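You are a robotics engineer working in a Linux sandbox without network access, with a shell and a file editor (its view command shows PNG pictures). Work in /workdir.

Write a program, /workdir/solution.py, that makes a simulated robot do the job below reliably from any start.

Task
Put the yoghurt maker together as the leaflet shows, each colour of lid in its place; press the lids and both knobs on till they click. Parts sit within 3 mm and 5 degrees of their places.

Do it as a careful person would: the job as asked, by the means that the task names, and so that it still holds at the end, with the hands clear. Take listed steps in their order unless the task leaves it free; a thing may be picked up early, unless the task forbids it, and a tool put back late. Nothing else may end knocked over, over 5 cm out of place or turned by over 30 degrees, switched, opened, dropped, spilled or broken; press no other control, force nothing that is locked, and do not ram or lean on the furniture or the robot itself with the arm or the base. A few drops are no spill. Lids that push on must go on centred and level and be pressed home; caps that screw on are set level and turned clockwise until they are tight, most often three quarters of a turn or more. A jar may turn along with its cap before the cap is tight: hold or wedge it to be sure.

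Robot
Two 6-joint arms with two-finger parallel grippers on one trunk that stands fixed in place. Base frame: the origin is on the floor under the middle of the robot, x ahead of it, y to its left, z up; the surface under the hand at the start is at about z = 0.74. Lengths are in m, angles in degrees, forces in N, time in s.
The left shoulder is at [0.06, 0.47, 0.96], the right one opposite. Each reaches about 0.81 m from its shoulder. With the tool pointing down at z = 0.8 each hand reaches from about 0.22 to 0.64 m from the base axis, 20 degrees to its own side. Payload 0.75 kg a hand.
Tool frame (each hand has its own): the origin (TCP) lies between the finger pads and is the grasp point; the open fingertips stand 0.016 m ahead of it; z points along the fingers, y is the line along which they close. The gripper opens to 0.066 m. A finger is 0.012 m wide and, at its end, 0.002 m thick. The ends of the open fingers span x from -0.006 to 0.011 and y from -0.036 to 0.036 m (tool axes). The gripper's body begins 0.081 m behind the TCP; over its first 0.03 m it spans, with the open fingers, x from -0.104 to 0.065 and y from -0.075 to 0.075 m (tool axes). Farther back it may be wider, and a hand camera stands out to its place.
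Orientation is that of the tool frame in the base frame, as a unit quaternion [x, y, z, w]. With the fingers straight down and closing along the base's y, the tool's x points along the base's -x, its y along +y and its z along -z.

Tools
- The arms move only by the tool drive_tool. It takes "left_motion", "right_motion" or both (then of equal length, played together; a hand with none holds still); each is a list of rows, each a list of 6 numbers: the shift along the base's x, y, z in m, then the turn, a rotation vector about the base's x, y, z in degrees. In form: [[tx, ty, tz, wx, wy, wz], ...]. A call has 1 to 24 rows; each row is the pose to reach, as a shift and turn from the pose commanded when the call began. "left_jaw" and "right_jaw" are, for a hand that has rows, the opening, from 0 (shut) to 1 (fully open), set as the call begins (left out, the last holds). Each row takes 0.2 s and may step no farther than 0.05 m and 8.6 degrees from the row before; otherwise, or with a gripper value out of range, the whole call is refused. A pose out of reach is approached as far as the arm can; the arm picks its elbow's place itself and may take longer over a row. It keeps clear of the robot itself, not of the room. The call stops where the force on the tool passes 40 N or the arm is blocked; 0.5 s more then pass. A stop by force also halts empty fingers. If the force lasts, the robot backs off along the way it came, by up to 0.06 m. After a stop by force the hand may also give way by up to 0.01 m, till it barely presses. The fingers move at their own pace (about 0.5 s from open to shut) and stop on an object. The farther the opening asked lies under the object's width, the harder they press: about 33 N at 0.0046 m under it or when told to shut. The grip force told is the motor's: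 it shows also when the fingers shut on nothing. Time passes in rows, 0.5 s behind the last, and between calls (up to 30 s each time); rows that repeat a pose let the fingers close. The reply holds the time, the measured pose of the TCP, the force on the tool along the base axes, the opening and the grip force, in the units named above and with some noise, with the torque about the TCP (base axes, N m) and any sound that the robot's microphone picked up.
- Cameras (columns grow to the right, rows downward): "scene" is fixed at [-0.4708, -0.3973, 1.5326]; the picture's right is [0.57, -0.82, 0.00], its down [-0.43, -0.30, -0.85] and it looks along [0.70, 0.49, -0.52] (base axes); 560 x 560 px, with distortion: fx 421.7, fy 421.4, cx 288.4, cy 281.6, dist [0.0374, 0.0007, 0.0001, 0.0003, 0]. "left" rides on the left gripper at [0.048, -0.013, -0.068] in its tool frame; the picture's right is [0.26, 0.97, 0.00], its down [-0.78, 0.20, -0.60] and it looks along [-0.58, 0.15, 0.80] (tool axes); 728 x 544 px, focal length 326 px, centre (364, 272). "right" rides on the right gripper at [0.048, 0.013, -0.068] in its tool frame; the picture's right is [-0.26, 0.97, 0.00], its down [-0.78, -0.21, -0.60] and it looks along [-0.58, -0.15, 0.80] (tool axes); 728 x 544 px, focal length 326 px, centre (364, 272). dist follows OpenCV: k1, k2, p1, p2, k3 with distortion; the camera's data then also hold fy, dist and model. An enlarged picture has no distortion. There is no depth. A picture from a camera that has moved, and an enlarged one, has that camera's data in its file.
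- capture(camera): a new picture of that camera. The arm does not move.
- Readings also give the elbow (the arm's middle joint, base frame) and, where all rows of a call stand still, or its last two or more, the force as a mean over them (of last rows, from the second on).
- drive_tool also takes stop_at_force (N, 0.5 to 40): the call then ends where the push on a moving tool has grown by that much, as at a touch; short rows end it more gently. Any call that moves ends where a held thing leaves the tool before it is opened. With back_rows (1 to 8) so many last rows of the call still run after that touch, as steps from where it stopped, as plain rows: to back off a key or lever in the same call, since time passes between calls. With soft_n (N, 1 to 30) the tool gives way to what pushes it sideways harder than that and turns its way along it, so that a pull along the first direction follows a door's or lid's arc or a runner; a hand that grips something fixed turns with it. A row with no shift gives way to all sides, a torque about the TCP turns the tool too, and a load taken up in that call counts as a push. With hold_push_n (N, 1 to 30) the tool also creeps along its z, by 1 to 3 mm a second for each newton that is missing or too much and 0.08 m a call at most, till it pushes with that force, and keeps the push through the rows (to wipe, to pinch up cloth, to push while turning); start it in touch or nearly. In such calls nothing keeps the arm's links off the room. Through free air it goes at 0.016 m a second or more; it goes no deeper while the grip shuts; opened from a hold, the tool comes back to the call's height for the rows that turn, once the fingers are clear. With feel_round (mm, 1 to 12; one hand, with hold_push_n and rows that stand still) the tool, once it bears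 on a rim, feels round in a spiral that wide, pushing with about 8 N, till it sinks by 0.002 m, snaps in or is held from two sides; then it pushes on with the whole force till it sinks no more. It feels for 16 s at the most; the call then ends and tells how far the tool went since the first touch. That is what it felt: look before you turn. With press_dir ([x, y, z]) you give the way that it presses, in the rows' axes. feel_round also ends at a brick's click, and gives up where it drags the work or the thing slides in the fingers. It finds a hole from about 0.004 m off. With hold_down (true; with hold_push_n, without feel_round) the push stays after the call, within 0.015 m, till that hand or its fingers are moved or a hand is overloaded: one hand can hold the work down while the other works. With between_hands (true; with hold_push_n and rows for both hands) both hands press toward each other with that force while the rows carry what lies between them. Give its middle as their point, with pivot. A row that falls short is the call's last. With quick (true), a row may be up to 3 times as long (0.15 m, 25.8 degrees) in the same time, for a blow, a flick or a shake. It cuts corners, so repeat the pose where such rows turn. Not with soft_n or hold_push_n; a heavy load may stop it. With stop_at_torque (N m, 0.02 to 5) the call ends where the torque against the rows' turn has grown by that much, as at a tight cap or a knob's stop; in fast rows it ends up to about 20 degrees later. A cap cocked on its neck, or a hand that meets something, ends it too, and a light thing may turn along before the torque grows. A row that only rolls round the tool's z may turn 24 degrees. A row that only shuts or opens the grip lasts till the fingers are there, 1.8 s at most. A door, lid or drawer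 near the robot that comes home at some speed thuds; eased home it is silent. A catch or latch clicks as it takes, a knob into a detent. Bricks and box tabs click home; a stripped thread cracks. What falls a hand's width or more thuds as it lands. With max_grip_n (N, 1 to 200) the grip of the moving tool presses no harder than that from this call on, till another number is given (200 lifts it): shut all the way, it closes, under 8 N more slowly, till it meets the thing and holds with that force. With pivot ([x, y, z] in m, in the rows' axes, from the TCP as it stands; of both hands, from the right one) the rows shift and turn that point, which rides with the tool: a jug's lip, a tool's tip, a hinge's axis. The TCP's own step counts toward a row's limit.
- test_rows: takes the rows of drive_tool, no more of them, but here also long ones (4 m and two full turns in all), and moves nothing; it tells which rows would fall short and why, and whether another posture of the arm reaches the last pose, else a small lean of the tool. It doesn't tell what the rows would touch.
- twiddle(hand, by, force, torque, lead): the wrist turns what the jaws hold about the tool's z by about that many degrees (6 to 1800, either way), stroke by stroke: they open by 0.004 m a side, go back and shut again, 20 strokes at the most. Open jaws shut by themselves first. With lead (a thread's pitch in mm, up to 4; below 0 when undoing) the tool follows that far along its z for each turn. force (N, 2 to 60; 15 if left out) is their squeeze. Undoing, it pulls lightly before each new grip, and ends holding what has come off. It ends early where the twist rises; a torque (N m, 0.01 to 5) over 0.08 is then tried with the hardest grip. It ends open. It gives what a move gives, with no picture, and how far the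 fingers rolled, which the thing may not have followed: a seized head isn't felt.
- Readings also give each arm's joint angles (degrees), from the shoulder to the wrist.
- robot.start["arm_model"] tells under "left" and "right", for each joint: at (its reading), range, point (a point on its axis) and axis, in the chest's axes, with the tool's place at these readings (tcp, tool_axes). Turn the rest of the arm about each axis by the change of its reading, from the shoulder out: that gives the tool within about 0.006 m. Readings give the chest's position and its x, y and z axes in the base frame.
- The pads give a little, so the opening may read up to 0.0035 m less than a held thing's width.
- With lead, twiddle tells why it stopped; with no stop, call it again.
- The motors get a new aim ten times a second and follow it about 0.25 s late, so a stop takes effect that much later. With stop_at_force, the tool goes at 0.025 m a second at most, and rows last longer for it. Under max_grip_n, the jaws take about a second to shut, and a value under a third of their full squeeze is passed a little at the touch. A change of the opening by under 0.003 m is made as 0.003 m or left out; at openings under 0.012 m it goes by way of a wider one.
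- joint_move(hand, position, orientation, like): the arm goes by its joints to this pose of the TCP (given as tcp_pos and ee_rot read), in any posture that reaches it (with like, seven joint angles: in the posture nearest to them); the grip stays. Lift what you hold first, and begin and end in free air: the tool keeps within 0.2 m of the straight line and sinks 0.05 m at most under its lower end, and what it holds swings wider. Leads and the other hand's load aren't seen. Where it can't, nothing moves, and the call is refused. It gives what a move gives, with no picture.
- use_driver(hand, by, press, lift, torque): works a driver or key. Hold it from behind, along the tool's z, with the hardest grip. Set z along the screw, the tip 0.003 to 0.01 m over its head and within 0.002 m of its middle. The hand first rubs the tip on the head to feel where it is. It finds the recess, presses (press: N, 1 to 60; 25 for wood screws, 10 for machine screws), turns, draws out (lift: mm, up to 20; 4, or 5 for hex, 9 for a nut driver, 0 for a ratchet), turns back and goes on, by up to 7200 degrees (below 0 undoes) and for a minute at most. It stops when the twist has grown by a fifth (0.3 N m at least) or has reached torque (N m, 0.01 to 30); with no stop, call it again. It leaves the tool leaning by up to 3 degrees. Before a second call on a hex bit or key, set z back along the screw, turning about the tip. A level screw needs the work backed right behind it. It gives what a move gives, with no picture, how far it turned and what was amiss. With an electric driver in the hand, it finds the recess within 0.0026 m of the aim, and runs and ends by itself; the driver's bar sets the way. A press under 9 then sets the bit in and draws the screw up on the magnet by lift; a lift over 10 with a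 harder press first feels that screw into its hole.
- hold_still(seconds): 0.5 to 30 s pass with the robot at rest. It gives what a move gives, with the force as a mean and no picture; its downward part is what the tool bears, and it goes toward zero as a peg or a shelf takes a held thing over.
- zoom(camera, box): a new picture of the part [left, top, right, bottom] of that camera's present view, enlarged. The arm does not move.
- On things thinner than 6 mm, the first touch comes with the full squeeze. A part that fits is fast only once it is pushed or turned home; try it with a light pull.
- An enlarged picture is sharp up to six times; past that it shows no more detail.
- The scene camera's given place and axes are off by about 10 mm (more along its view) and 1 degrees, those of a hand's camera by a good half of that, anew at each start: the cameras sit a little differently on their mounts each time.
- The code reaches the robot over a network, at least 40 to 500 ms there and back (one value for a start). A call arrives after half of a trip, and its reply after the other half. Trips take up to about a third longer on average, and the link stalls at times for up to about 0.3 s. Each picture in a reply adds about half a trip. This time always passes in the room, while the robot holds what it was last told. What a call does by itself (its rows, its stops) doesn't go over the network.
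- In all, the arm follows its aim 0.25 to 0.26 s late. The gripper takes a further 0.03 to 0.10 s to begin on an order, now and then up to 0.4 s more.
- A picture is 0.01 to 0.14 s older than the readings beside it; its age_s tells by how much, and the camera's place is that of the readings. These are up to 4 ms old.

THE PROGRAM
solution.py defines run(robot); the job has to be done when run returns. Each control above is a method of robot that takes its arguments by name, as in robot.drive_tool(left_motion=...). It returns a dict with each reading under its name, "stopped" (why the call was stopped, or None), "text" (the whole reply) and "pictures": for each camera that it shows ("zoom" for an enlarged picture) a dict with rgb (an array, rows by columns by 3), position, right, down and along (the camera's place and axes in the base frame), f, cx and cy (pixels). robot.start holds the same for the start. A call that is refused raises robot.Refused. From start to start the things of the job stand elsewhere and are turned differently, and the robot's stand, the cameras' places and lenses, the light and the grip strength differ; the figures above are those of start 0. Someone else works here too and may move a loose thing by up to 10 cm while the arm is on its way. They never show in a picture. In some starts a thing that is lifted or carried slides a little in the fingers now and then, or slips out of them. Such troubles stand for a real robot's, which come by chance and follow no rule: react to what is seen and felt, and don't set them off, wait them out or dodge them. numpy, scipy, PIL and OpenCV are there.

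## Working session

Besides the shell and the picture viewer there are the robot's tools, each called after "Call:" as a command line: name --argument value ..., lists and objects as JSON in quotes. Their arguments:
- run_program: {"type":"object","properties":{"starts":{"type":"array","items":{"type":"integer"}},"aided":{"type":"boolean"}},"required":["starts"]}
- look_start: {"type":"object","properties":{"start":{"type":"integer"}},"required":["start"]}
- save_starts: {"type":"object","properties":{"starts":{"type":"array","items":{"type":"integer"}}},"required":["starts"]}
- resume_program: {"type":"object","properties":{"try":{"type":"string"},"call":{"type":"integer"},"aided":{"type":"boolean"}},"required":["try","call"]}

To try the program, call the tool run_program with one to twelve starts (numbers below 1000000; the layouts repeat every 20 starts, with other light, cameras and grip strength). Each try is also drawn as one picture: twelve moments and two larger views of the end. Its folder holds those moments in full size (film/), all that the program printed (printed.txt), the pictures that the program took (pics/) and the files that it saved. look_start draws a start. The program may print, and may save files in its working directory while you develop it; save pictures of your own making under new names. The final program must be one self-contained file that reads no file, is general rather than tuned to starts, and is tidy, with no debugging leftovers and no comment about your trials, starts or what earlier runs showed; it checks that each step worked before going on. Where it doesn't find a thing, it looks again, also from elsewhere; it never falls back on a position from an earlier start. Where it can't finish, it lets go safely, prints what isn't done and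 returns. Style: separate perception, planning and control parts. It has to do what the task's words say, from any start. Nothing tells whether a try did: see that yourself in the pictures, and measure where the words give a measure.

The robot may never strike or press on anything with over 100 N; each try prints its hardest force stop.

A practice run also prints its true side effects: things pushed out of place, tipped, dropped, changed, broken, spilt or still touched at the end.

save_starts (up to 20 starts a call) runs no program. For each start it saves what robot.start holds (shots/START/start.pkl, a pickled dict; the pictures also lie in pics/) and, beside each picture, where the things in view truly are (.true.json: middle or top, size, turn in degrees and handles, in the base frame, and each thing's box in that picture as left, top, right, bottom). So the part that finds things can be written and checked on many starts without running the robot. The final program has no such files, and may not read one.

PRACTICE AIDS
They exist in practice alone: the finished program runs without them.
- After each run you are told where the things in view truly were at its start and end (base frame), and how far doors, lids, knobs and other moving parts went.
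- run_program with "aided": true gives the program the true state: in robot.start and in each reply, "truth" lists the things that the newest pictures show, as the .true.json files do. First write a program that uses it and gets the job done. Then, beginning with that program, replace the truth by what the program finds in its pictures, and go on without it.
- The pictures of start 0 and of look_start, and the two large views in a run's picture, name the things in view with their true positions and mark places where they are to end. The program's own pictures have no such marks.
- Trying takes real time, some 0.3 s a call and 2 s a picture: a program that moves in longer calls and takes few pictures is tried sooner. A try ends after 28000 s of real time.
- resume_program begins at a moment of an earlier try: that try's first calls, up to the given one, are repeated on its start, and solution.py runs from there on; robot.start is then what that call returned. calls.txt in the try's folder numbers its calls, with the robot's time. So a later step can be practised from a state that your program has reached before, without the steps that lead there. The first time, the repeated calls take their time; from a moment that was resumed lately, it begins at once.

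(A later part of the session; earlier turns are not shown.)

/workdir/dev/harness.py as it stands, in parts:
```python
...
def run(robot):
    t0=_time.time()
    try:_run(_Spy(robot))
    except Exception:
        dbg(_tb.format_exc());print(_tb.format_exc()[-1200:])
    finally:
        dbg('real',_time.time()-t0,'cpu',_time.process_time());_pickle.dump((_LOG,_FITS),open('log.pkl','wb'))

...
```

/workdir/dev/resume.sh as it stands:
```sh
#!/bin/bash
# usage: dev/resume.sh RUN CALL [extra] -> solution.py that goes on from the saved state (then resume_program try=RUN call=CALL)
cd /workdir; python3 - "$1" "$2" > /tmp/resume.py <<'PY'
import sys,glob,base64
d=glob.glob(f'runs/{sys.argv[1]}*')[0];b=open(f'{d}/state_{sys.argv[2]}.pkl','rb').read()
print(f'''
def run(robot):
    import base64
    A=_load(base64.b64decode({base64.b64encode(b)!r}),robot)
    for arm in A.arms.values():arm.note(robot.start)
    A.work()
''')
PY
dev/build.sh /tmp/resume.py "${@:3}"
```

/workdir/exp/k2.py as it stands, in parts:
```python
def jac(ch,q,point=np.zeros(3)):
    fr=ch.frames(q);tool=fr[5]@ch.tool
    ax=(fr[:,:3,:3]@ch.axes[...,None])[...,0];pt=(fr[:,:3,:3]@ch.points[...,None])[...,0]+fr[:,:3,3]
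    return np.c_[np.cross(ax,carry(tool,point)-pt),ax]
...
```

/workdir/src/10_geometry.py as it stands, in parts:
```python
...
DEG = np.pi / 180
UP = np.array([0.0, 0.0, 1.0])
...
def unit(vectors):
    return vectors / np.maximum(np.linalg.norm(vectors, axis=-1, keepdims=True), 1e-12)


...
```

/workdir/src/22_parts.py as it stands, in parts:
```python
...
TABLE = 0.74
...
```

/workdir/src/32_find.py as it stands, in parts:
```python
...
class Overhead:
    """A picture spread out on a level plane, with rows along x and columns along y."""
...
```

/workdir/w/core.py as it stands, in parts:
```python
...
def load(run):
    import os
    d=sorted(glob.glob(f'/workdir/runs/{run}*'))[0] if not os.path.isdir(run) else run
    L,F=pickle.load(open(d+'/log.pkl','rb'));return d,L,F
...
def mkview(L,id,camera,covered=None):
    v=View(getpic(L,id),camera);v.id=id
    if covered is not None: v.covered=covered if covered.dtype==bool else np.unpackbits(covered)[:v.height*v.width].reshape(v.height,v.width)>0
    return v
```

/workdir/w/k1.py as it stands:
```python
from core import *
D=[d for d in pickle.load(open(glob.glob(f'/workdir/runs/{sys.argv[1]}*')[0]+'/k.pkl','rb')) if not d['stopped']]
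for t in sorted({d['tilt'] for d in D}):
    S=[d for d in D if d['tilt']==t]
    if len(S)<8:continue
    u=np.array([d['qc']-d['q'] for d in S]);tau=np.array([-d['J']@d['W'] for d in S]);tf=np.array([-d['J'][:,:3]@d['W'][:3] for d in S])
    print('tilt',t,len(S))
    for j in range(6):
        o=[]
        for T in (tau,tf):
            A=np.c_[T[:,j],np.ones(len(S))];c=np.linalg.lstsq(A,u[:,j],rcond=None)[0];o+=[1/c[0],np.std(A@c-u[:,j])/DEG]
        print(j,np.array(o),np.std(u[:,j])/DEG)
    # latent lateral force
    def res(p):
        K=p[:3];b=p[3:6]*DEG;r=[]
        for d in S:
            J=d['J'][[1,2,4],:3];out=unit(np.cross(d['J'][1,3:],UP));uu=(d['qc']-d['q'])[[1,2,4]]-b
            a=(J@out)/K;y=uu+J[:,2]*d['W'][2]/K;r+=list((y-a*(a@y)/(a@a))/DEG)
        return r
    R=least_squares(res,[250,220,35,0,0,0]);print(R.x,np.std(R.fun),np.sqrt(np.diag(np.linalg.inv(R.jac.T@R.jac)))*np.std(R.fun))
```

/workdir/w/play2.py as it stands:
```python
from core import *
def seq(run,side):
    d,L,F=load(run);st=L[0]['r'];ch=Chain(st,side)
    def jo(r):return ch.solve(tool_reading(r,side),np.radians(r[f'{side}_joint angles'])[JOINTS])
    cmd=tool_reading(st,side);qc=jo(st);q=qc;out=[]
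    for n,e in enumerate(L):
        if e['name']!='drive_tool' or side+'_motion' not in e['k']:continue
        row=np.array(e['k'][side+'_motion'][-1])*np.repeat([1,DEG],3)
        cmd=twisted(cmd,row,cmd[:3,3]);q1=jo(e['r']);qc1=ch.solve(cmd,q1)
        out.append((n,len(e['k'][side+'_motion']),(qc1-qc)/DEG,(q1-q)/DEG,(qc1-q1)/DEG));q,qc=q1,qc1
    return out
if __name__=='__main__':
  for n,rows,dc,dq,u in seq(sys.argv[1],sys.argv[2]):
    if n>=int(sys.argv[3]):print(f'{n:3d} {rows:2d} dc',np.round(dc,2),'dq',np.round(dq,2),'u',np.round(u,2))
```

```bash
cd /workdir; cut -c14-220 runs/015_start0/log.txt | head -70; python3 w/k1.py 015
```

```text
 spot left 10 -0.01 [0.45 0.32 0.76] 0.38 [ 8.6 -0.  16. ]
    >> drive_tool ['stopped in row 8 (left hand): the force on the tool passed its limit at 53 N (the readings are from after the stop); the commanded pose is now the measured one']
    >> drive_tool ['stopped in row 14 (left hand): the force on the tool passed its limit at 43 N (the readings are from after the stop); the commanded pose is now the measured one']
 0 0 5 0 dc [ 0.    0.48  0.29  0.01  0.25 -0.  ] dq [ 0.02 -0.03 -0.1  -0.09  0.49  0.09] tip [-0.96  0.01  0.33] F [-0.94 -0.25  3.26]
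 0 0 10 0 dc [ 0.    0.97  0.59  0.01  0.49 -0.  ] dq [-0.04 -0.03 -0.08  0.12  0.45 -0.  ] tip [-1.    0.05  0.23] F [ 2.55 -0.11  7.17]
 0 0 15 0 dc [ 0.    1.45  0.88  0.02  0.74 -0.  ] dq [ 0.    0.   -0.11 -0.08  0.47  0.07] tip [-0.91  0.14  0.13] F [ 2.66  0.1  11.91]
 0 0 20 0 dc [ 0.    1.93  1.18  0.03  0.98 -0.  ] dq [ 0.07 -0.01 -0.04 -0.34  0.32  0.22] tip [-0.88  0.19  0.02] F [ 1.81  0.22 16.6 ]
 0 0 25 0 dc [ 0.    2.41  1.47  0.04  1.23 -0.  ] dq [-0.   -0.01 -0.   -0.1   0.27 -0.04] tip [-0.91  0.25 -0.08] F [ 4.17  0.39 21.09]
 0 0 25 2.50 dc [ 0.    3.08 -0.04  0.04  3.73 -0.  ] dq [-0.    0.46 -1.08 -0.09  2.04 -0.04] tip [-0.95  0.26  0.02] F [ 1.16 -0.35 19.23]
 0 0 25 -2.50 dc [ 0.    1.74  2.99  0.04 -1.27 -0.  ] dq [-0.09 -0.38  0.87  0.24 -1.21 -0.42] tip [-0.83  0.23 -0.16] F [ 5.96  0.25 23.97]
 8 0 25 2.50 dc [ 0.01  2.79 -0.81  0.03  1.79  0.01] dq [-0.05  0.52 -1.14  0.13  2.01 -0.25] tip [-0.59  0.15 -0.18] F [-10.54  -0.46  23.25]
 8 0 25 -2.50 dc [ 0.01  1.44  2.22  0.03 -3.21  0.01] dq [-0.08 -0.41  1.24  0.02 -2.71 -0.24] tip [ 1.98  0.56 -0.44] F [-3.39  0.21 23.58]
 -8 0 25 2.50 dc [-0.01  3.38  0.73  0.04  5.67 -0.01] dq [-0.03  0.24 -1.03  0.06  4.31 -0.25] tip [-9.15  0.15  0.01] F [ 0.74 -0.59 24.25]
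 -8 0 25 -2.50 dc [-0.01  2.04  3.76  0.04  0.67 -0.01] dq [-0.01 -0.8   1.28 -0.03  0.47 -0.19] tip [-8.91  0.18 -0.22] F [ 6.98  0.2  32.69]
 0 0 12 2.50 dc [ 0.    1.83 -0.81  0.02  3.09 -0.  ] dq [-0.03  0.15 -0.78  0.14  3.8  -0.31] tip [-8.78  0.02 -0.12] F [-12.01  -0.11  19.27]
 0 0 12 -2.50 dc [ 0.    0.49  2.22  0.02 -1.91 -0.  ] dq [-0.1  -0.76  1.42  0.18 -1.03 -0.49] tip [-4.53  0.39 -0.03] F [-0.03  0.01 15.19]
 4 0 12 2.50 dc [ 0.    1.68 -1.19  0.01  2.12  0.  ] dq [-0.09  0.3  -0.81  0.09  2.27 -0.37] tip [-3.32  0.57 -0.15] F [-10.63   0.01  12.9 ]
 4 0 12 -2.50 dc [ 0.    0.34  1.84  0.01 -2.88  0.  ] dq [-0.15 -0.5   1.19  0.28 -2.01 -0.53] tip [ 0.06  0.61 -0.1 ] F [-0.33  0.1  12.68]
 -4 0 12 2.50 dc [-0.    1.98 -0.42  0.02  4.06 -0.01] dq [-0.04  0.59 -1.5  -0.07  3.51 -0.08] tip [-3.66  0.54  0.02] F [ 0.59 -0.45 11.99]
 -4 0 12 -2.50 dc [-0.    0.64  2.61  0.02 -0.94 -0.01] dq [-0.03 -0.6   1.11 -0.09 -0.84 -0.07] tip [-3.36  0.42  0.07] F [ 6.75  0.48 13.71]
 4 0 28 2.50 dc [ 0.    3.22 -0.25  0.04  2.91  0.  ] dq [-0.06  0.49 -1.17 -0.03  2.8  -0.12] tip [-3.2   0.55 -0.32] F [-8.71  0.18 26.89]
 4 0 28 -2.50 dc [ 0.    1.88  2.78  0.04 -2.09  0.  ] dq [-0.04 -0.61  1.28 -0.18 -1.24 -0.02] tip [-3.14  0.6  -0.34] F [-2.79  0.35 31.18]
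 0 0 6 2.50 dc [ 0.    1.25 -1.16  0.01  2.8  -0.  ] dq [-0.07  0.27 -0.89  0.07  2.5  -0.09] tip [-3.5   0.37  0.26] F [-6.03 -0.01  7.13]
 0 0 6 -2.50 dc [ 0.   -0.09  1.87  0.01 -2.2  -0.  ] dq [-0.02 -0.52  1.09 -0.26 -1.26  0.17] tip [-1.94  0.62 -0.15] F [ 0.86  0.35 10.12]
 0 0 25 0 dc [ 0.    2.41  1.47  0.04  1.23 -0.  ] dq [-0.   -0.15  0.25 -0.33  0.16  0.26] tip [-2.04  0.7  -0.18] F [-0.65  0.53 20.02]
 0 3 25 0 dc [-1.68  2.41  1.47 -2.05  1.23 -0.15] dq [ 0.15 -0.06  0.1  -1.15  0.45 -0.1 ] tip [-2.26  1.36 -0.36] F [-2.62 -6.45 21.9 ]
 0 6 25 0 dc [-3.37  2.41  1.47 -4.13  1.24 -0.3 ] dq [-0.62  0.02 -0.05 -3.13  0.78 -0.17] tip [-2.51 11.32 -0.33] F [ 1.02 -8.53 22.87]
 0 0 25 0 dc [ 0.    2.41  1.47  0.04  1.23 -0.  ] dq [-1.22  0.   -0.11 -1.01  0.84 -0.07] tip [-2.46 11.11 -0.14] F [-1.31  4.13 24.03]
 0 -3 25 0 dc [1.68 2.41 1.48 2.12 1.23 0.14] dq [-1.33 -0.09  0.06  0.42  0.7   0.22] tip [-2.89  8.77 -0.14] F [ 2.51  9.85 25.01]
 0 -6 25 0 dc [3.37 2.41 1.48 4.2  1.23 0.29] dq [ 0.03 -0.11  0.01  2.83  0.91  0.06] tip [-3.03 -6.35  0.19] F [ 0.07 10.18 23.51]
 0 0 25 0 dc [ 0.    2.41  1.47  0.04  1.23 -0.  ] dq [ 0.59 -0.08 -0.    0.89  0.9   0.03] tip [-3.1  -6.21 -0.03] F [-0.13 -2.59 22.79]
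 0 0 15 0 dc [ 0.    1.45  0.88  0.02  0.74 -0.  ] dq [ 0.86 -0.09  0.01  0.01  0.86  0.5 ] tip [-3.08 -6.33 -0.04] F [-0.2  -2.08 16.09]
 0 0 5 0 dc [ 0.    0.48  0.29  0.01  0.25 -0.  ] dq [ 0.79 -0.16  0.14  0.13  0.56  0.46] tip [-2.66 -6.13  0.14] F [ 0.89 -2.52  7.71]
 0 0 0 0 dc [0. 0. 0. 0. 0. 0.] dq [ 0.4  -0.14  0.03 -0.21  0.47  0.33] tip [-1.58 -2.56  0.53] F [-0.86 -0.16  0.82]
 spot left 30 -0.01 [0.44 0.07 0.76] 0.45 [ 8.6 -0.  16. ]
    >> drive_tool ['stopped in row 9 (left hand): the force on the tool passed its limit at 43 N (the readings are from after the stop); the commanded pose is now the measured one']
 0 0 5 0 dc [ 0.    0.65  0.38 -0.03  0.63 -0.  ] dq [ 0.03 -0.02  0.08 -0.27 -0.15 -0.04] tip [0.03 0.07 0.  ] F [0.55 0.08 4.34]
 0 0 10 0 dc [ 0.    1.29  0.76 -0.06  1.25 -0.01] dq [ 0.07 -0.03  0.08 -0.76 -0.1   0.44] tip [-0.13  0.1   0.  ] F [ 0.49 -0.18  8.07]
 0 0 15 0 dc [ 0.    1.94  1.14 -0.1   1.88 -0.01] dq [ 0.07 -0.01  0.04 -0.81 -0.04  0.52] tip [-0.07  0.16 -0.  ] F [ 3.   -0.48 12.45]
 0 0 20 0 dc [ 0.    2.58  1.52 -0.13  2.5  -0.01] dq [ 0.02  0.01 -0.   -0.26  0.02  0.09] tip [-0.08  0.11 -0.1 ] F [ 4.9  -0.28 16.52]
 0 0 25 0 dc [ 0.    3.23  1.9  -0.16  3.13 -0.01] dq [ 0.08 -0.02  0.08 -1.07 -0.11  0.99] tip [-0.13  0.22 -0.1 ] F [ 7.69  0.13 19.86]
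 0 0 25 2.50 dc [ 0.    3.54  0.55 -0.16  5.63 -0.01] dq [ 0.11  0.1  -1.   -1.49  2.62  1.24] tip [-2.18  0.45 -0.14] F [ 1.19 -0.05 19.74]
 0 0 25 -2.50 dc [ 0.    2.92  3.25 -0.16  0.63 -0.01] dq [ 0.09 -0.33  1.01 -1.31 -1.21  1.17] tip [-1.9   0.41 -0.29] F [ 7.86  0.81 25.65]
 8 0 25 2.50 dc [ 0.02  3.19 -0.17 -0.1   3.92 -0.01] dq [ 0.09  0.1  -0.88 -1.32  2.32  1.13] tip [-1.98  0.43 -0.23] F [-8.56 -0.49 22.45]
 8 0 25 -2.50 dc [ 0.02  2.57  2.53 -0.1  -1.08 -0.01] dq [ 0.06 -0.38  1.42 -1.07 -2.09  0.87] tip [-1.66  0.48 -0.47] F [-7.45 -0.64 27.69]
 -8 0 25 2.50 dc [-0.02  3.88  1.26 -0.23  7.33 -0.02] dq [-0.01 -0.11 -1.19 -0.6   4.36  0.13] tip [-6.    0.46 -0.05] F [ 3.4  -0.06 23.67]
 -8 0 25 -2.50 dc [-0.02  3.27  3.96 -0.23  2.33 -0.02] dq [-0.01 -0.63  1.05 -0.43  0.22 -0.07] tip [-5.73  0.53 -0.22] F [11.23 -0.28 30.2 ]
 0 0 12 2.50 dc [ 0.    1.86 -0.44 -0.08  4.   -0.01] dq [-0.02 -0.16 -0.87 -0.37  3.67 -0.03] tip [-5.65  0.36 -0.15] F [-11.35  -0.04  17.13]
 0 0 12 -2.50 dc [ 0.    1.24  2.26 -0.08 -1.   -0.01] dq [ 0.   -0.72  1.81 -0.35 -1.66 -0.06] tip [-4.57  0.47 -0.19] F [-4.67  0.16 17.53]
 4 0 12 2.50 dc [ 0.01  1.68 -0.8  -0.04  3.15 -0.  ] dq [ 0.05 -0.17 -0.54 -0.88  2.63  0.39] tip [-4.44  0.31 -0.14] F [-13.98   0.69  15.81]
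 4 0 12 -2.50 dc [ 0.01  1.07  1.9  -0.04 -1.85 -0.  ] dq [ 0.06 -0.27  1.11 -0.7  -1.85  0.75] tip [-0.67  0.16 -0.17] F [-3.32 -0.34 13.87]
 -4 0 12 2.50 dc [-0.01  2.03 -0.08 -0.11  4.85 -0.01] dq [ 0.09 -0.   -0.96 -1.63  2.95  1.49] tip [-3.19  0.77  0.06] F [ 0.93  0.73 11.82]
 -4 0 12 -2.50 dc [-0.01  1.41  2.62 -0.11 -0.15 -0.01] dq [ 0.06 -0.47  1.09 -1.35 -0.87  1.22] tip [-3.05  0.74  0.01] F [ 5.3   0.81 14.36]
 4 0 28 2.50 dc [ 0.01  3.75  0.42 -0.15  5.15 -0.01] dq [ 0.04 -0.01 -0.84 -1.22  2.68  0.94] tip [-3.07  0.83 -0.04] F [-3.87 -0.4  23.45]
 4 0 28 -2.50 dc [ 0.01  3.13  3.12 -0.15  0.15 -0.01] dq [ 0.07 -0.45  1.21 -1.56 -1.22  1.26] tip [-2.77  0.85 -0.19] F [ 0.23  0.71 30.6 ]
 0 0 6 2.50 dc [ 0.    1.08 -0.9  -0.04  3.25 -0.  ] dq [-0.03  0.   -0.92 -0.55  2.82  0.18] tip [-3.02  0.73  0.06] F [-7.38  0.25  8.51]
 0 0 6 -2.50 dc [ 0.    0.47  1.81 -0.04 -1.75 -0.  ] dq [ 0.04 -0.29  1.06 -0.82 -1.66  0.25] tip [-0.86  0.54 -0.08] F [0.28 0.33 9.54]
 0 0 25 0 dc [ 0.    3.23  1.9  -0.16  3.13 -0.01] dq [-0.03 -0.06 -0.02 -0.41  0.42 -0.03] tip [-1.04  0.71 -0.11] F [ 0.29  0.69 20.16]
 0 3 25 0 dc [-2.25  3.23  1.89 -1.26  3.1  -0.16] dq [ 0.02 -0.03 -0.1  -0.89  0.56  0.06] tip [-1.07  0.79 -0.21] F [ 3.34 -6.04 21.76]
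 0 6 25 0 dc [-4.5   3.23  1.89 -2.37  3.08 -0.31] dq [ 0.15  0.02 -0.19 -2.4   0.76  0.35] tip [-1.27  1.22 -0.51] F [  4.38 -10.77  22.34]
 0 0 25 0 dc [ 0.    3.23  1.9  -0.16  3.13 -0.01] dq [ 0.07 -0.05 -0.09 -1.53  0.63  0.83] tip [-1.31  0.88 -0.21] F [10.81  0.47 22.99]
 0 -3 25 0 dc [2.25 3.23 1.9  0.94 3.15 0.13] dq [-0.07 -0.08 -0.03 -0.17  0.57  0.62] tip [-1.36  0.69 -0.11] F [10.23  5.15 22.75]
 0 -6 25 0 dc [4.5  3.23 1.9  2.05 3.17 0.28] dq [-0.1  -0.09 -0.1   0.42  0.77  0.6 ] tip [-1.53  0.27 -0.01] F [ 1.96 10.51 21.9 ]
 0 0 25 0 dc [ 0.    3.23  1.9  -0.16  3.13 -0.01] dq [ 0.07 -0.1  -0.09 -1.09  0.84  0.7 ] tip [-1.84  0.44 -0.12] F [ 5.64  0.29 22.23]
 0 0 15 0 dc [ 0.    1.94  1.14 -0.1   1.88 -0.01] dq [-0.02 -0.09 -0.12 -0.28  0.89  0.17] tip [-1.78  0.41 -0.12] F [-0.01 -0.3  15.48]
 0 0 5 0 dc [ 0.    0.65  0.38 -0.03  0.63 -0.  ] dq [ 0.08 -0.17  0.25 -1.17  0.14  1.12] tip [-1.64  0.33 -0.11] F [-2.36 -0.36  8.49]
 0 0 0 0 dc [0. 0. 0. 0. 0. 0.] dq [ 0.05 -0.12  0.19 -0.88 -0.22  0.51] tip [-0.18  0.46  0.5 ] F [-2.21  0.52  1.87]
 spot right 10 -0.02 [0.37 0.04 0.76] 0.57 [ 8.6 -0.  16. ]
    >> drive_tool ['stopped in row 6 (right hand): the force on the tool passed its limit at 40 N (the readings are from after the stop); the commanded pose is now the measured one']
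 0 0 5 0 dc [0.   0.69 0.36 0.23 0.19 0.01] dq [-0.07 -0.11  0.25  0.11 -0.2  -0.01] tip [-0.22 -0.34 -0.11] F [10.19 -0.18  6.05]
tilt ('left', 10) 31
0 [74.13  0.12 77.04  0.13] 1.0552314587358316
1 [259.08   0.33 267.63   0.37] 0.8022579441997889
2 [245.6    0.16 250.19   0.18] 0.6665807802731392
3 [55.97  0.16 44.82  0.18] 0.5371311337536099
4 [221.03   0.59 332.22   0.62] 0.651673058326934
5 [167.69   0.25  30.31   0.25] 0.2506000935111409
[268.59 316.94 140.12 -33.99 -73.92 -84.49] 0.2245734021650768 [19.51 54.28 30.16  6.63 10.37 10.41]
tilt ('left', 30) 31
0 [75.91  0.2  76.61  0.2 ] 1.3119748090504784
1 [252.96   0.33 256.3    0.38] 1.0707915080768389
2 [280.32   0.21 280.53   0.24] 0.8127625259612153
3 [51.86  0.4  38.42  0.4 ] 0.4946240631762807
4 [117.24   0.58 129.11   0.69] 0.9833135838321995
5 [148.62   0.46 202.84   0.47] 0.4655315640224094
[243.43 294.65 100.99  -9.9  -16.67 -22.49] 0.23814240111753146 [19.23 54.48 21.02  2.79  4.48  5.99]
tilt ('right', 10) 31
0 [77.21  0.12 79.45  0.15] 1.7013627517200425
1 [265.83   0.64 276.85   0.68] 1.2041419088856058
2 [361.79   0.39 377.41   0.4 ] 0.7087474809866723
3 [57.67  0.16 47.19  0.19] 0.819980975752688
4 [ 593.11    0.82 1045.14    0.83] 0.8411371979009175
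5 [154.07   0.08  31.07   0.08] 0.0923029826311937
[230.16 389.5  116.08 -32.82 -30.86 -71.92] 0.275615892467874 [12.3  52.69 18.52  5.95  4.33 11.36]
tilt ('right', 30) 31
0 [81.09  0.16 82.26  0.18] 1.6535900360985853
1 [287.28   0.63 299.04   0.69] 1.278420176955092
2 [293.23   0.37 300.68   0.39] 0.9617187954342507
3 [54.62  0.19 40.86  0.2 ] 0.6479655782188906
4 [248.9    0.99 362.12   1.05] 1.105685059805512
5 [122.97   0.16  21.98   0.15] 0.17155859763906894
[278.88 399.19 156.02 -31.65 -29.87 -47.38] 0.3782018000895634 [ 43.27 105.79  49.1    7.96   6.42   9.04]
```

```bash
cd /workdir; cat > w/k3.py <<'E'
from core import *
D=[d for d in pickle.load(open(glob.glob(f'/workdir/runs/015*')[0]+'/k.pkl','rb')) if not d['stopped']]
sets=[[d for d in D if d['tilt']==t][5:21] for t in sorted({d['tilt'] for d in D})]
def res(p,sets):
    K=p[:3];f=p[3:6]*DEG;r=[]
    for k,S in enumerate(sets):
        b=p[6+3*k:9+3*k]*DEG
        for i,d in enumerate(S):
            J=d['J'][[1,2,4],:3];out=unit(np.cross(d['J'][1,3:],UP));s=(1-2*(i%2))*np.sign(d['null'][[1,2,4]])
            uu=(d['qc']-d['q'])[[1,2,4]]-b-f*s
            tau=K*uu
            # exact equilibrium along the free motion, in degrees of the wrist
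            n=d['null'][[1,2,4]];n=np.linalg.svd(np.c_[J@out,J[:,2]].T)[2][-1];n/=n[2]
            r.append((n@tau)/np.linalg.norm(n*K)/DEG)
        r+=list(b/DEG*1e-3)
    return np.r_[r,(K[0]-260)/10,f/DEG*1e-2]
for S in [sets,sets[:2],sets[2:]]+[[s] for s in sets]:
    R=least_squares(res,np.r_[250,250,60,.5,.3,.3,np.zeros(3*len(S))],args=(S,));print(R.x[:6],np.std(R.fun),np.sqrt(np.diag(np.linalg.inv(R.jac.T@R.jac)))[:3]*np.std(R.fun))
# how is the force reading made?
for S in sets:
    u=np.array([(d['qc']-d['q'])[[1,2,4]] for d in S]);
    for name,t in(('tau1',[-d['J'][1,:3]@d['W'][:3] for d in S]),('tau2',[-d['J'][2,:3]@d['W'][:3] for d in S]),('tau4',[-d['J'][4,:3]@d['W'][:3] for d in S]),('M',[-d['J'][4,3:]@d['W'][3:] for d in S])):
        A=np.c_[u,np.ones(len(S))];c=np.linalg.lstsq(A,t,rcond=None)[0];print(name,c,np.std(A@c-t))
E
python3 w/k3.py; python3 - <<'E'
import sys;sys.path.insert(0,'/workdir/w')
import subprocess;print(subprocess.run('grep -n "spots\|part " /workdir/runs/013_start0/log.txt | tail -3',shell=True,capture_output=True,text=True).stdout)
E
```

```text
[260.   289.27  75.33  -2.2    6.15  -8.16] 0.12797249170724226 [ 1.28 18.65  9.26]
[260.   299.28  79.     1.88  -2.14   7.33] 0.13181565561937716 [ 1.32 41.92 17.06]
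[260.   287.34  75.16   2.67   1.67   1.01] 0.11127899286304574 [ 1.11 19.86 11.79]
[260.   278.08  83.12  -5.21   1.75   4.78] 0.11455916835811207 [ 1.15 35.25 18.16]
[260.   448.17 127.72  -5.09   1.13   2.61] 0.12018369840161955 [  1.2  218.67  79.47]
[260.   282.58  76.99  -1.76   2.72   4.41] 0.09411191353687672 [ 0.94 18.89 12.54]
[260.   296.92  77.54  -0.11   3.06  -0.36] 0.11534993471021947 [ 1.15 48.83 26.52]
tau1 [ 185.82  123.05 -100.14    1.06] 0.516781693231806
tau2 [  6.33 235.45 -11.73   0.57] 0.6277324037788706
tau4 [-49.52 112.81  17.37   0.04] 0.32652612412139437
M [-2.74 -4.83 17.64  0.1 ] 0.06984783956342829
tau1 [ 256.67  137.41 -153.2     2.61] 0.8740888010618213
tau2 [ 53.16 244.31 -45.19   1.98] 0.8652252113108648
tau4 [ -2.89 118.61  -9.59   0.75] 0.4190936435290814
M [-10.65  -9.57  28.17  -0.02] 0.12367018717517086
tau1 [145.4  215.62 -92.83   1.74] 1.133200274941505
tau2 [  1.47 286.5  -27.09   1.43] 1.48913561633503
tau4 [-67.6  183.91  15.38   0.55] 0.9622156351064315
M [ 0.35 -8.62 14.16 -0.02] 0.12068938717958423
tau1 [ 225.2   152.14 -132.13    4.13] 1.4256479848559398
tau2 [ 73.13 209.04 -55.47  -0.02] 1.829642082984098
tau4 [-10.54 128.59  -6.95  -1.43] 1.1316948964146782
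M [-6.38 -9.13 20.54  0.11] 0.17188959695942177
33:[  58  102.8] part lid blue [ 329.21 -311.14  747.79] 0.54
34:[  58  102.8] part lid red [ 329.8  -171.11  746.48] 0.45
35:[  58  102.8] spots 128
<stdin>:2: SyntaxWarning: invalid escape sequence '\|'
```

```bash
cd /workdir; cat >> w/core.py <<'E'
def dbg(*a):print(*[np.round(x,2) if isinstance(x,(np.ndarray,float)) else x for x in a])
def state(run,call):
    import io
    class U(pickle.Unpickler):
        def persistent_load(s,i):
            if i in('robot','reply'):return None
            if i[0]=='C':return globals()[i[1:]]
            return [k for k in globals().values() if isinstance(k,Kind) and k.name==i[1:]][0]
    return U(open(glob.glob(f'/workdir/runs/{run}*')[0]+f'/state_{call}.pkl','rb')).load()
E
grep -c "def dbg" w/core.py; cat > w/sp.py <<'E'
from core import *
A=state('013',58);w=A.world
d,L,F=load('013')
ids=[];V=[]
for f in F:
    if 38<=f['id'][0]<=58 and f['id'] not in ids:ids.append(f['id']);V.append(mkview(L,f['id'],f['camera'],f['covered']))
P=[Overhead(v,TABLE) for v in V]
im=np.zeros(P[0].lab.shape,np.float32)
for p in P:im[p.seen]=p.lab[p.seen]
im=(cv2.cvtColor(im,cv2.COLOR_Lab2BGR)*255).astype(np.uint8)
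for s in w.spots:cv2.circle(im,(int((s[1]+.68)/Overhead.CELL),int((s[0]-.14)/Overhead.CELL)),3,(0,0,255),-1)
cv2.imwrite('/workdir/w/a.png',im[::-1,::-1])
E
rm -f w/a.png; python3 w/sp.py
```

```text
1
```

View /workdir/w/a.png

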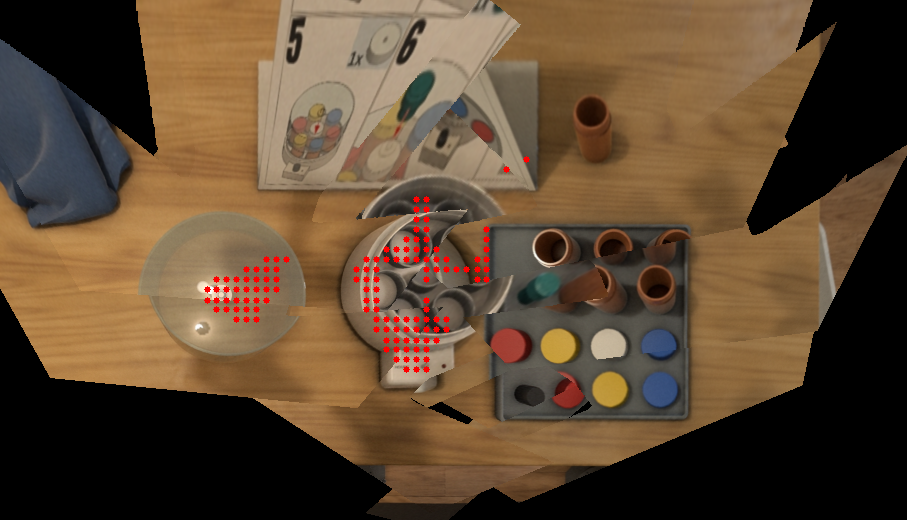

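```bash
cd /workdir
ls exp; sed -n 1,200p exp/e10.py 2>/dev/null | head -80; python3 w/play2.py 010 left 60 | head -90
```

```text
base.py
e1.py
e2.py
e3.py
e4.py
e5.py
k1.py
k2.py
t1.py
t2.py
t3.py
130 15 dc [-17.9  -16.52  54.77 -12.53 -53.69 -20.38] dq [-18.01 -17.81  54.53 -10.83 -53.06 -22.62] u [ 0.11  1.29  0.24 -1.7  -0.63  2.24]
131  1 dc [-0.04 -0.34  0.45 -0.02 -0.11 -0.01] dq [-0.01 -0.    0.58  0.04 -0.22  0.01] u [ 0.08  0.95  0.11 -1.76 -0.52  2.22]
132  1 dc [-0.07  0.17 -0.23  0.05  0.04 -0.11] dq [-0.01  0.01  0.04 -0.01 -0.05  0.01] u [ 0.01  1.12 -0.16 -1.7  -0.43  2.1 ]
133  1 dc [-0.06  0.19 -0.26  0.05  0.05 -0.11] dq [-0.07  0.06 -0.12 -0.18  0.29  0.17] u [ 0.02  1.25 -0.3  -1.47 -0.66  1.82]
134  1 dc [ 0.12  0.24 -0.32 -0.02  0.1   0.12] dq [ 0.02  0.17 -0.07  0.04  0.16 -0.02] u [ 0.12  1.32 -0.55 -1.54 -0.73  1.96]
135  1 dc [ 0.1   0.3  -0.4  -0.01  0.11  0.09] dq [-0.04  0.18 -0.01  0.08 -0.08 -0.08] u [ 0.25  1.44 -0.94 -1.63 -0.53  2.14]
136  1 dc [ 0.1   0.3  -0.4  -0.01  0.12  0.09] dq [-0.03  0.17 -0.19  0.02  0.02 -0.05] u [ 0.38  1.57 -1.14 -1.66 -0.43  2.27]
137  1 dc [ 0.13  0.15 -0.2  -0.04  0.07  0.15] dq [ 0.03  0.36 -0.4  -0.03  0.05  0.16] u [ 0.49  1.35 -0.94 -1.67 -0.41  2.27]
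138  1 dc [ 0.12 -0.17  0.22 -0.07 -0.04  0.17] dq [ 0.04 -0.04  0.03 -0.13 -0.08  0.15] u [ 0.56  1.23 -0.75 -1.6  -0.37  2.29]
139  2 dc [-0.    1.16  0.51 -0.58 -1.63  0.69] dq [-0.09  0.92 -0.07 -0.27 -1.24  0.38] u [ 0.65  1.47 -0.17 -1.91 -0.75  2.61]
140 13 dc [ 10.77  17.67 -28.65   3.68   8.04  -9.72] dq [ 10.62  18.11 -28.59   3.31   7.32  -9.05] u [ 0.79  1.03 -0.22 -1.53 -0.04  1.93]
141  1 dc [ 0.1  -1.21  0.45 -0.21 -0.34  0.25] dq [ 0.24  0.06  0.31 -0.27 -0.16  0.7 ] u [ 0.65 -0.25 -0.09 -1.47 -0.22  1.49]
142  1 dc [-0.35 -0.02  0.04  0.07 -0.05 -0.23] dq [-0.02  0.    0.01  0.11  0.07 -0.09] u [ 0.32 -0.27 -0.06 -1.51 -0.34  1.35]
143  1 dc [-0.2   0.18 -0.31  0.11  0.   -0.26] dq [-0.08 -0.07  0.13  0.23 -0.13 -0.45] u [ 0.2  -0.01 -0.5  -1.62 -0.21  1.54]
144  1 dc [-0.18  0.4  -0.6   0.23  0.16 -0.44] dq [ 0.   -0.02 -0.06  0.04  0.06 -0.17] u [ 0.02  0.4  -1.03 -1.43 -0.11  1.27]
145  1 dc [-0.19  0.24 -0.09  0.09  0.04 -0.25] dq [-0.23  0.04 -0.07  0.18 -0.15 -0.46] u [ 0.07  0.61 -1.05 -1.53  0.09  1.48]
146  2 dc [-0.    0.81  0.47 -0.26 -1.26  0.33] dq [-0.06  0.58 -0.05  0.05 -0.87 -0.16] u [ 0.13  0.84 -0.53 -1.83 -0.3   1.97]
147  9 dc [ -5.19 -11.29  18.16   8.65  -7.24 -24.23] dq [ -5.48 -11.62  17.54   9.82  -6.62 -25.14] u [ 0.42  1.17  0.09 -3.01 -0.93  2.88]
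148  1 dc [-0.   -0.   -0.    0.18 -0.39  0.03] dq [-0.01  0.24 -0.09 -0.08  0.11  0.09] u [ 0.43  0.93  0.17 -2.75 -1.43  2.82]
149  1 dc [ 0.    0.   -0.01  0.3  -0.46  0.04] dq [-0.05  0.03  0.07 -0.09 -1.07  0.18] u [ 0.48  0.9   0.09 -2.35 -0.82  2.68]
150  1 dc [-0.    0.   -0.01  0.67  0.45 -0.06] dq [ 0.03 -0.01  0.04  0.83  0.16 -0.08] u [ 0.44  0.91  0.04 -2.51 -0.53  2.7 ]
151  1 dc [ 0.    0.    0.   -0.33  0.21 -0.01] dq [ 0.05 -0.03  0.17 -0.1   0.47  0.02] u [ 0.4   0.94 -0.12 -2.75 -0.8   2.67]
152  1 dc [ 0.    0.    0.01 -0.45 -0.59  0.07] dq [-0.07  0.05 -0.02 -0.45 -0.39 -0.25] u [ 0.46  0.89 -0.1  -2.75 -1.    2.99]
153  1 dc [ 0.    0.   -0.    0.3  -0.17  0.01] dq [-0.01  0.03 -0.02  0.17 -0.04  0.01] u [ 0.47  0.86 -0.08 -2.61 -1.13  2.98]
154  2 dc [-0.    1.03  0.45 -0.01 -1.48  0.01] dq [ 0.    0.89  0.25  0.26 -1.43  0.13] u [ 0.47  1.    0.11 -2.89 -1.18  2.87]
155 10 dc [-0.36 -1.14 -2.79 -1.38 23.15  8.44] dq [-0.16 -1.31 -2.84 -2.94 22.85 10.04] u [ 0.27  1.17  0.16 -1.33 -0.89  1.27]
156  1 dc [-0.   -0.   -0.01  0.37 -0.84  0.02] dq [-0.03  0.17  0.09  0.26 -0.97 -0.04] u [ 0.3   1.    0.07 -1.22 -0.76  1.33]
157  1 dc [-0.    0.   -0.    0.11  0.52 -0.02] dq [0.01 0.05 0.09 0.08 0.33 0.07] u [ 0.29  0.95 -0.02 -1.19 -0.57  1.24]
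158  1 dc [ 0.   -0.   -0.   -0.06 -0.59  0.02] dq [-0.01 -0.02  0.13 -0.03 -0.47  0.01] u [ 0.3   0.97 -0.15 -1.22 -0.68  1.25]
159  2 dc [-0.    0.97  0.5  -0.03 -1.46  0.04] dq [-0.02  0.72  0.21 -0.03 -1.3  -0.  ] u [ 0.32  1.21  0.13 -1.21 -0.85  1.29]
160 14 dc [  5.22  23.6  -41.03  -2.48   9.76   7.95] dq [  4.78  24.28 -40.68  -2.35   8.98   7.85] u [ 0.76  0.53 -0.22 -1.34 -0.07  1.39]
161  1 dc [ 0.17  1.03 -1.86  0.    0.84  0.12] dq [ 0.16  0.94 -0.77  0.01  0.6   0.15] u [ 0.77  0.62 -1.31 -1.35  0.16  1.36]
162  1 dc [ 0.    0.98 -1.79  0.03  0.8  -0.06] dq [-0.    1.13 -1.89 -0.03  0.92 -0.02] u [ 0.78  0.48 -1.2  -1.29  0.05  1.33]
163  2 dc [-0.    0.6   0.53 -0.04 -1.13  0.08] dq [-0.    0.4   0.09  0.03 -0.9   0.01] u [ 0.78  0.68 -0.76 -1.36 -0.19  1.4 ]
164  8 dc [ -4.39   8.52 -18.28   2.71  17.91   1.72] dq [ -3.56   8.25 -18.02   2.37  17.24   2.48] u [-0.05  0.95 -1.02 -1.01  0.48  0.63]
165  1 dc [-0.45  0.79 -1.49  0.02  0.69 -0.65] dq [-0.48  0.72 -0.28 -0.03  0.23 -0.14] u [-0.02  1.02 -2.23 -0.96  0.94  0.12]
166  1 dc [ 0.18  1.05 -2.    0.01  0.95  0.17] dq [-0.01  1.03 -1.71 -0.05  0.83  0.  ] u [ 0.17  1.04 -2.52 -0.91  1.06  0.29]
167  1 dc [ 0.24  0.23 -0.43  0.    0.21  0.27] dq [ 0.02  0.36 -0.7   0.    0.34  0.02] u [ 0.39  0.91 -2.25 -0.9   0.93  0.54]
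168  1 dc [ 0.04 -0.77  0.94 -0.   -0.41  0.05] dq [ 0.03  0.03 -0.05 -0.05  0.18  0.04] u [ 0.41  0.11 -1.25 -0.86  0.33  0.55]
169  2 dc [-0.    0.41  0.77 -0.   -1.18  0.02] dq [-0.06  0.02  0.02  0.13 -1.01  0.03] u [ 0.47  0.5  -0.49 -0.99  0.16  0.55]
170 11 dc [  3.11 -29.37  52.89  -6.34 -31.56  11.86] dq [  3.1  -30.29  53.33  -6.29 -32.03  11.32] u [ 0.48  1.43 -0.93 -1.04  0.62  1.08]
171  1 dc [-0.   -0.   -0.    0.1  -0.59  0.02] dq [-0.01  0.4  -0.07  0.08  0.17  0.06] u [ 0.49  1.02 -0.86 -1.03 -0.14  1.04]
172  1 dc [ 0.    0.   -0.    0.01 -0.85  0.03] dq [ 0.07  0.04  0.1  -0.09 -0.96  0.06] u [ 0.41  0.98 -0.97 -0.93 -0.03  1.  ]
173  2 dc [-0.    0.87  0.45 -0.17 -1.31  0.24] dq [-0.02  0.77  0.01  0.01 -1.27  0.04] u [ 0.44  1.08 -0.52 -1.1  -0.07  1.2 ]
174  8 dc [ 3.5   4.18 -9.56  4.43 12.54 -8.26] dq [ 3.19  4.18 -9.72  4.41 12.35 -7.95] u [ 0.75  1.08 -0.36 -1.08  0.11  0.89]
175  1 dc [-0.   -0.01 -0.01  0.86 -1.07  0.02] dq [ 0.18  0.08  0.17  0.37 -1.01 -0.  ] u [ 0.57  0.99 -0.55 -0.59  0.05  0.91]
176  2 dc [-0.    0.78  0.47 -0.03 -1.24  0.06] dq [ 0.05  0.81  0.25 -0.1  -1.15  0.13] u [ 0.52  0.96 -0.33 -0.52 -0.04  0.83]
177  9 dc [  1.42  -7.96  11.83  -0.92  -9.29 -13.19] dq [  1.19  -8.09  11.68   0.37  -8.89 -14.06] u [ 0.75  1.09 -0.18 -1.8  -0.44  1.7 ]
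178  1 dc [-0.1   0.87 -1.39  0.05  0.52 -0.16] dq [ 0.01  0.91 -0.38  0.01  0.23 -0.1 ] u [ 0.64  1.05 -1.2  -1.76 -0.15  1.64]
179  1 dc [-0.11  0.88 -1.42  0.05  0.53 -0.17] dq [-0.04  0.88 -1.39  0.02  0.5  -0.06] u [ 0.56  1.05 -1.23 -1.72 -0.12  1.54]
180  2 dc [-0.    0.87  0.46 -0.07 -1.32  0.1 ] dq [-0.08  0.9  -0.1   0.22 -1.01 -0.21] u [ 0.65  1.01 -0.68 -2.01 -0.43  1.84]
181 11 dc [-16.03   7.37 -15.18   2.99   9.75 -16.77] dq [-15.83   7.81 -15.92   2.53  10.13 -16.25] u [ 0.45  0.58  0.06 -1.55 -0.81  1.32]
182  1 dc [ 0.5   0.59 -1.25 -0.2   0.71  0.65] dq [-0.    0.52 -0.07  0.04  0.36 -0.02] u [ 0.96  0.65 -1.12 -1.79 -0.47  1.99]
183  1 dc [ 0.22  0.82 -1.38 -0.16  0.62  0.24] dq [ 0.18  0.84 -1.45 -0.04  0.6   0.21] u [ 1.01  0.63 -1.06 -1.91 -0.45  2.02]
184  2 dc [-0.    0.71  0.49 -0.01 -1.2   0.01] dq [ 0.05  0.75 -0.09 -0.04 -0.89  0.05] u [ 0.96  0.59 -0.48 -1.88 -0.76  1.98]
185 12 dc [ 0.03 -2.11  1.79 -4.08  1.67 34.09] dq [ 0.52 -2.37  1.83 -4.98  0.71 35.23] u [ 0.47  0.85 -0.51 -0.97  0.19  0.83]
186  1 dc [ 0.   -0.    0.   -0.56 -0.11  0.01] dq [-0.06  0.06  0.05  0.03 -0.12 -0.41] u [ 0.53  0.79 -0.56 -1.56  0.21  1.24]
187  1 dc [ 0.   -0.    0.01 -0.44 -0.11  0.01] dq [ 0.01 -0.01  0.02 -0.67 -0.1   0.13] u [ 0.52  0.8  -0.58 -1.33  0.2   1.12]
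188  1 dc [-0.   -0.   -0.    0.2  -0.04  0.  ] dq [-0.   -0.01  0.05 -0.   -0.05 -0.  ] u [ 0.52  0.81 -0.63 -1.13  0.2   1.12]
189  1 dc [-0.   -0.   -0.    0.21 -0.08  0.  ] dq [ 0.04  0.03 -0.01 -0.08 -0.11  0.2 ] u [ 0.48  0.78 -0.63 -0.84  0.23  0.92]
190  2 dc [-0.    0.72  0.49 -0.08 -1.21  0.13] dq [-0.02  0.51  0.23  0.01 -1.16 -0.09] u [ 0.5   0.99 -0.36 -0.92  0.18  1.14]
191  8 dc [ 3.08 -4.05  5.36  3.19  3.29 -7.05] dq [ 2.97 -4.02  5.3   3.43  3.45 -6.92] u [ 0.61  0.96 -0.31 -1.16  0.02  1.01]
192  1 dc [ 0.   -0.    0.01 -0.83 -0.61  0.03] dq [ 0.01  0.14  0.04 -0.66 -0.28  0.13] u [ 0.6   0.82 -0.34 -1.32 -0.31  0.91]
193  1 dc [ 0.   -0.    0.   -0.2  -0.12  0.01] dq [ 0.08  0.18 -0.01 -0.25 -0.07  0.07] u [ 0.52  0.64 -0.32 -1.27 -0.36  0.84]
194  2 dc [-0.    0.77  0.48 -0.04 -1.25  0.08] dq [-0.03  0.43  0.48 -0.32 -1.67 -0.05] u [ 0.55  0.98 -0.32 -0.99  0.06  0.97]
195 13 dc [ -9.17 -15.53  24.53  11.12 -20.81 -47.49] dq [ -9.23 -15.25  23.64  12.6  -19.11 -49.05] u [ 0.6   0.7   0.57 -2.47 -1.64  2.53]
196  1 dc [-0.37  0.41 -0.6   0.12  0.23 -0.43] dq [-0.33  0.56 -0.01 -0.24 -0.07 -0.03] u [ 0.57  0.55 -0.02 -2.12 -1.34  2.13]
197  1 dc [ 0.11  0.51 -0.75 -0.09  0.23  0.2 ] dq [-0.08  0.44 -0.28  0.19  0.21 -0.21] u [ 0.75  0.62 -0.48 -2.4  -1.32  2.54]
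198  1 dc [ 0.11  0.44 -0.65 -0.09  0.2   0.19] dq [-0.01  0.44 -0.62 -0.03  0.19 -0.07] u [ 0.87  0.61 -0.5  -2.46 -1.32  2.8 ]
199  1 dc [ 0.12  0.02 -0.02 -0.05 -0.    0.15] dq [-0.    0.1  -0.15 -0.06  0.03  0.3 ] u [ 0.99  0.53 -0.38 -2.45 -1.36  2.65]
200  1 dc [ 0.14 -0.09  0.14 -0.05 -0.06  0.17] dq [-0.01  0.04 -0.07 -0.04  0.14  0.14] u [ 1.14  0.4  -0.17 -2.46 -1.55  2.69]
201  1 dc [ 0.15 -0.08  0.12 -0.06 -0.06  0.19] dq [ 0.19 -0.02  0.03 -0.1  -0.04  0.42] u [ 1.1   0.34 -0.08 -2.41 -1.57  2.46]
202  2 dc [ 0.    1.03  0.47  0.3  -1.48 -0.37] dq [-0.01  0.72 -0.07  0.25 -1.21 -0.22] u [ 1.11  0.66  0.46 -2.37 -1.84  2.31]
203  7 dc [ 3.95  2.81 -7.95 -6.06 12.9   4.18] dq [ 4.01  3.09 -8.3  -6.73 12.55  4.84] u [ 1.04  0.38  0.81 -1.7  -1.49  1.65]
204  1 dc [-0.39  0.23 -0.35  0.05  0.09 -0.43] dq [ 0.03  0.1   0.02  0.02 -0.   -0.24] u [ 0.62  0.5   0.44 -1.67 -1.4   1.46]
205  1 dc [-0.43  0.23 -0.5   0.05  0.07 -0.47] dq [-0.04  0.39 -0.15  0.04  0.34 -0.32] u [ 0.22  0.35  0.09 -1.66 -1.68  1.31]
206  1 dc [-0.41  0.54 -0.38  0.06  0.42 -0.46] dq [-0.5   0.16  0.06  0.24 -0.19 -0.82] u [ 0.31  0.72 -0.36 -1.84 -1.07  1.67]
207  1 dc [ 0.09  0.22 -0.35 -0.05  0.13  0.04] dq [-0.01  0.23 -0.14 -0.15  0.02  0.08] u [ 0.41  0.71 -0.57 -1.75 -0.96  1.64]
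208  1 dc [ 0.3   0.17 -0.25 -0.09  0.09  0.15] dq [ 0.02  0.38 -0.37 -0.01  0.22  0.08] u [ 0.69  0.5  -0.45 -1.82 -1.09  1.71]
209  2 dc [ 0.    0.9   0.48  0.05 -1.38 -0.07] dq [ 0.    0.84 -0.03  0.05 -1.16  0.02] u [ 0.69  0.56  0.06 -1.82 -1.32  1.62]
210  9 dc [  9.37  -9.29  12.82   0.77 -10.41  12.17] dq [  8.94  -9.56  12.53   1.18 -10.43  11.39] u [ 1.12  0.84  0.34 -2.22 -1.3   2.4 ]
211  1 dc [-0.    0.   -0.01  0.65 -0.62  0.03] dq [-0.04  0.12  0.07  0.69 -0.39 -0.2 ] u [ 1.15  0.72  0.26 -2.26 -1.53  2.63]
212  1 dc [ 0.    0.   -0.    0.12 -0.42  0.03] dq [ 0.2   0.02 -0.   -0.09 -0.62  0.5 ] u [ 0.95  0.71  0.26 -2.06 -1.33  2.17]
213  1 dc [-0.   -0.    0.   -0.36  0.16 -0.  ] dq [ 0.02  0.01  0.03 -0.11 -0.01 -0.32] u [ 0.93  0.7   0.23 -2.31 -1.16  2.48]
214  1 dc [-0.   -0.    0.   -0.29  0.1  -0.  ] dq [ 0.09 -0.    0.   -0.42  0.03  0.4 ] u [ 0.84  0.7   0.23 -2.18 -1.08  2.08]
215  2 dc [ 0.    1.08  0.49  0.13 -1.57 -0.15] dq [-0.03  0.87  0.18 -0.09 -1.24 -0.13] u [ 0.87  0.91  0.55 -1.96 -1.41  2.06]
216 14 dc [ -0.7   37.14 -66.12  -3.9   42.8   30.99] dq [  0.08  37.61 -65.42  -5.06  41.43  32.37] u [ 0.09  0.44 -0.16 -0.81 -0.04  0.68]
217  1 dc [-0.   -0.   -0.    0.06 -1.4   0.02] dq [ 0.01  0.04  0.17  0.14 -1.19  0.11] u [ 0.08  0.39 -0.33 -0.89 -0.25  0.58]
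218  1 dc [-0.    0.    0.   -0.16 -0.11  0.  ] dq [ 0.    0.01  0.02  0.   -0.03 -0.  ] u [ 0.08  0.38 -0.34 -1.04 -0.33  0.59]
219  1 dc [-0.    0.    0.   -0.16 -0.11  0.  ] dq [-0.01 -0.08  0.2  -0.   -0.37 -0.04] u [ 0.09  0.46 -0.54 -1.19 -0.07  0.63]Exception ignored on flushing sys.stdout:
BrokenPipeError: [Errno 32] Broken pipe
```

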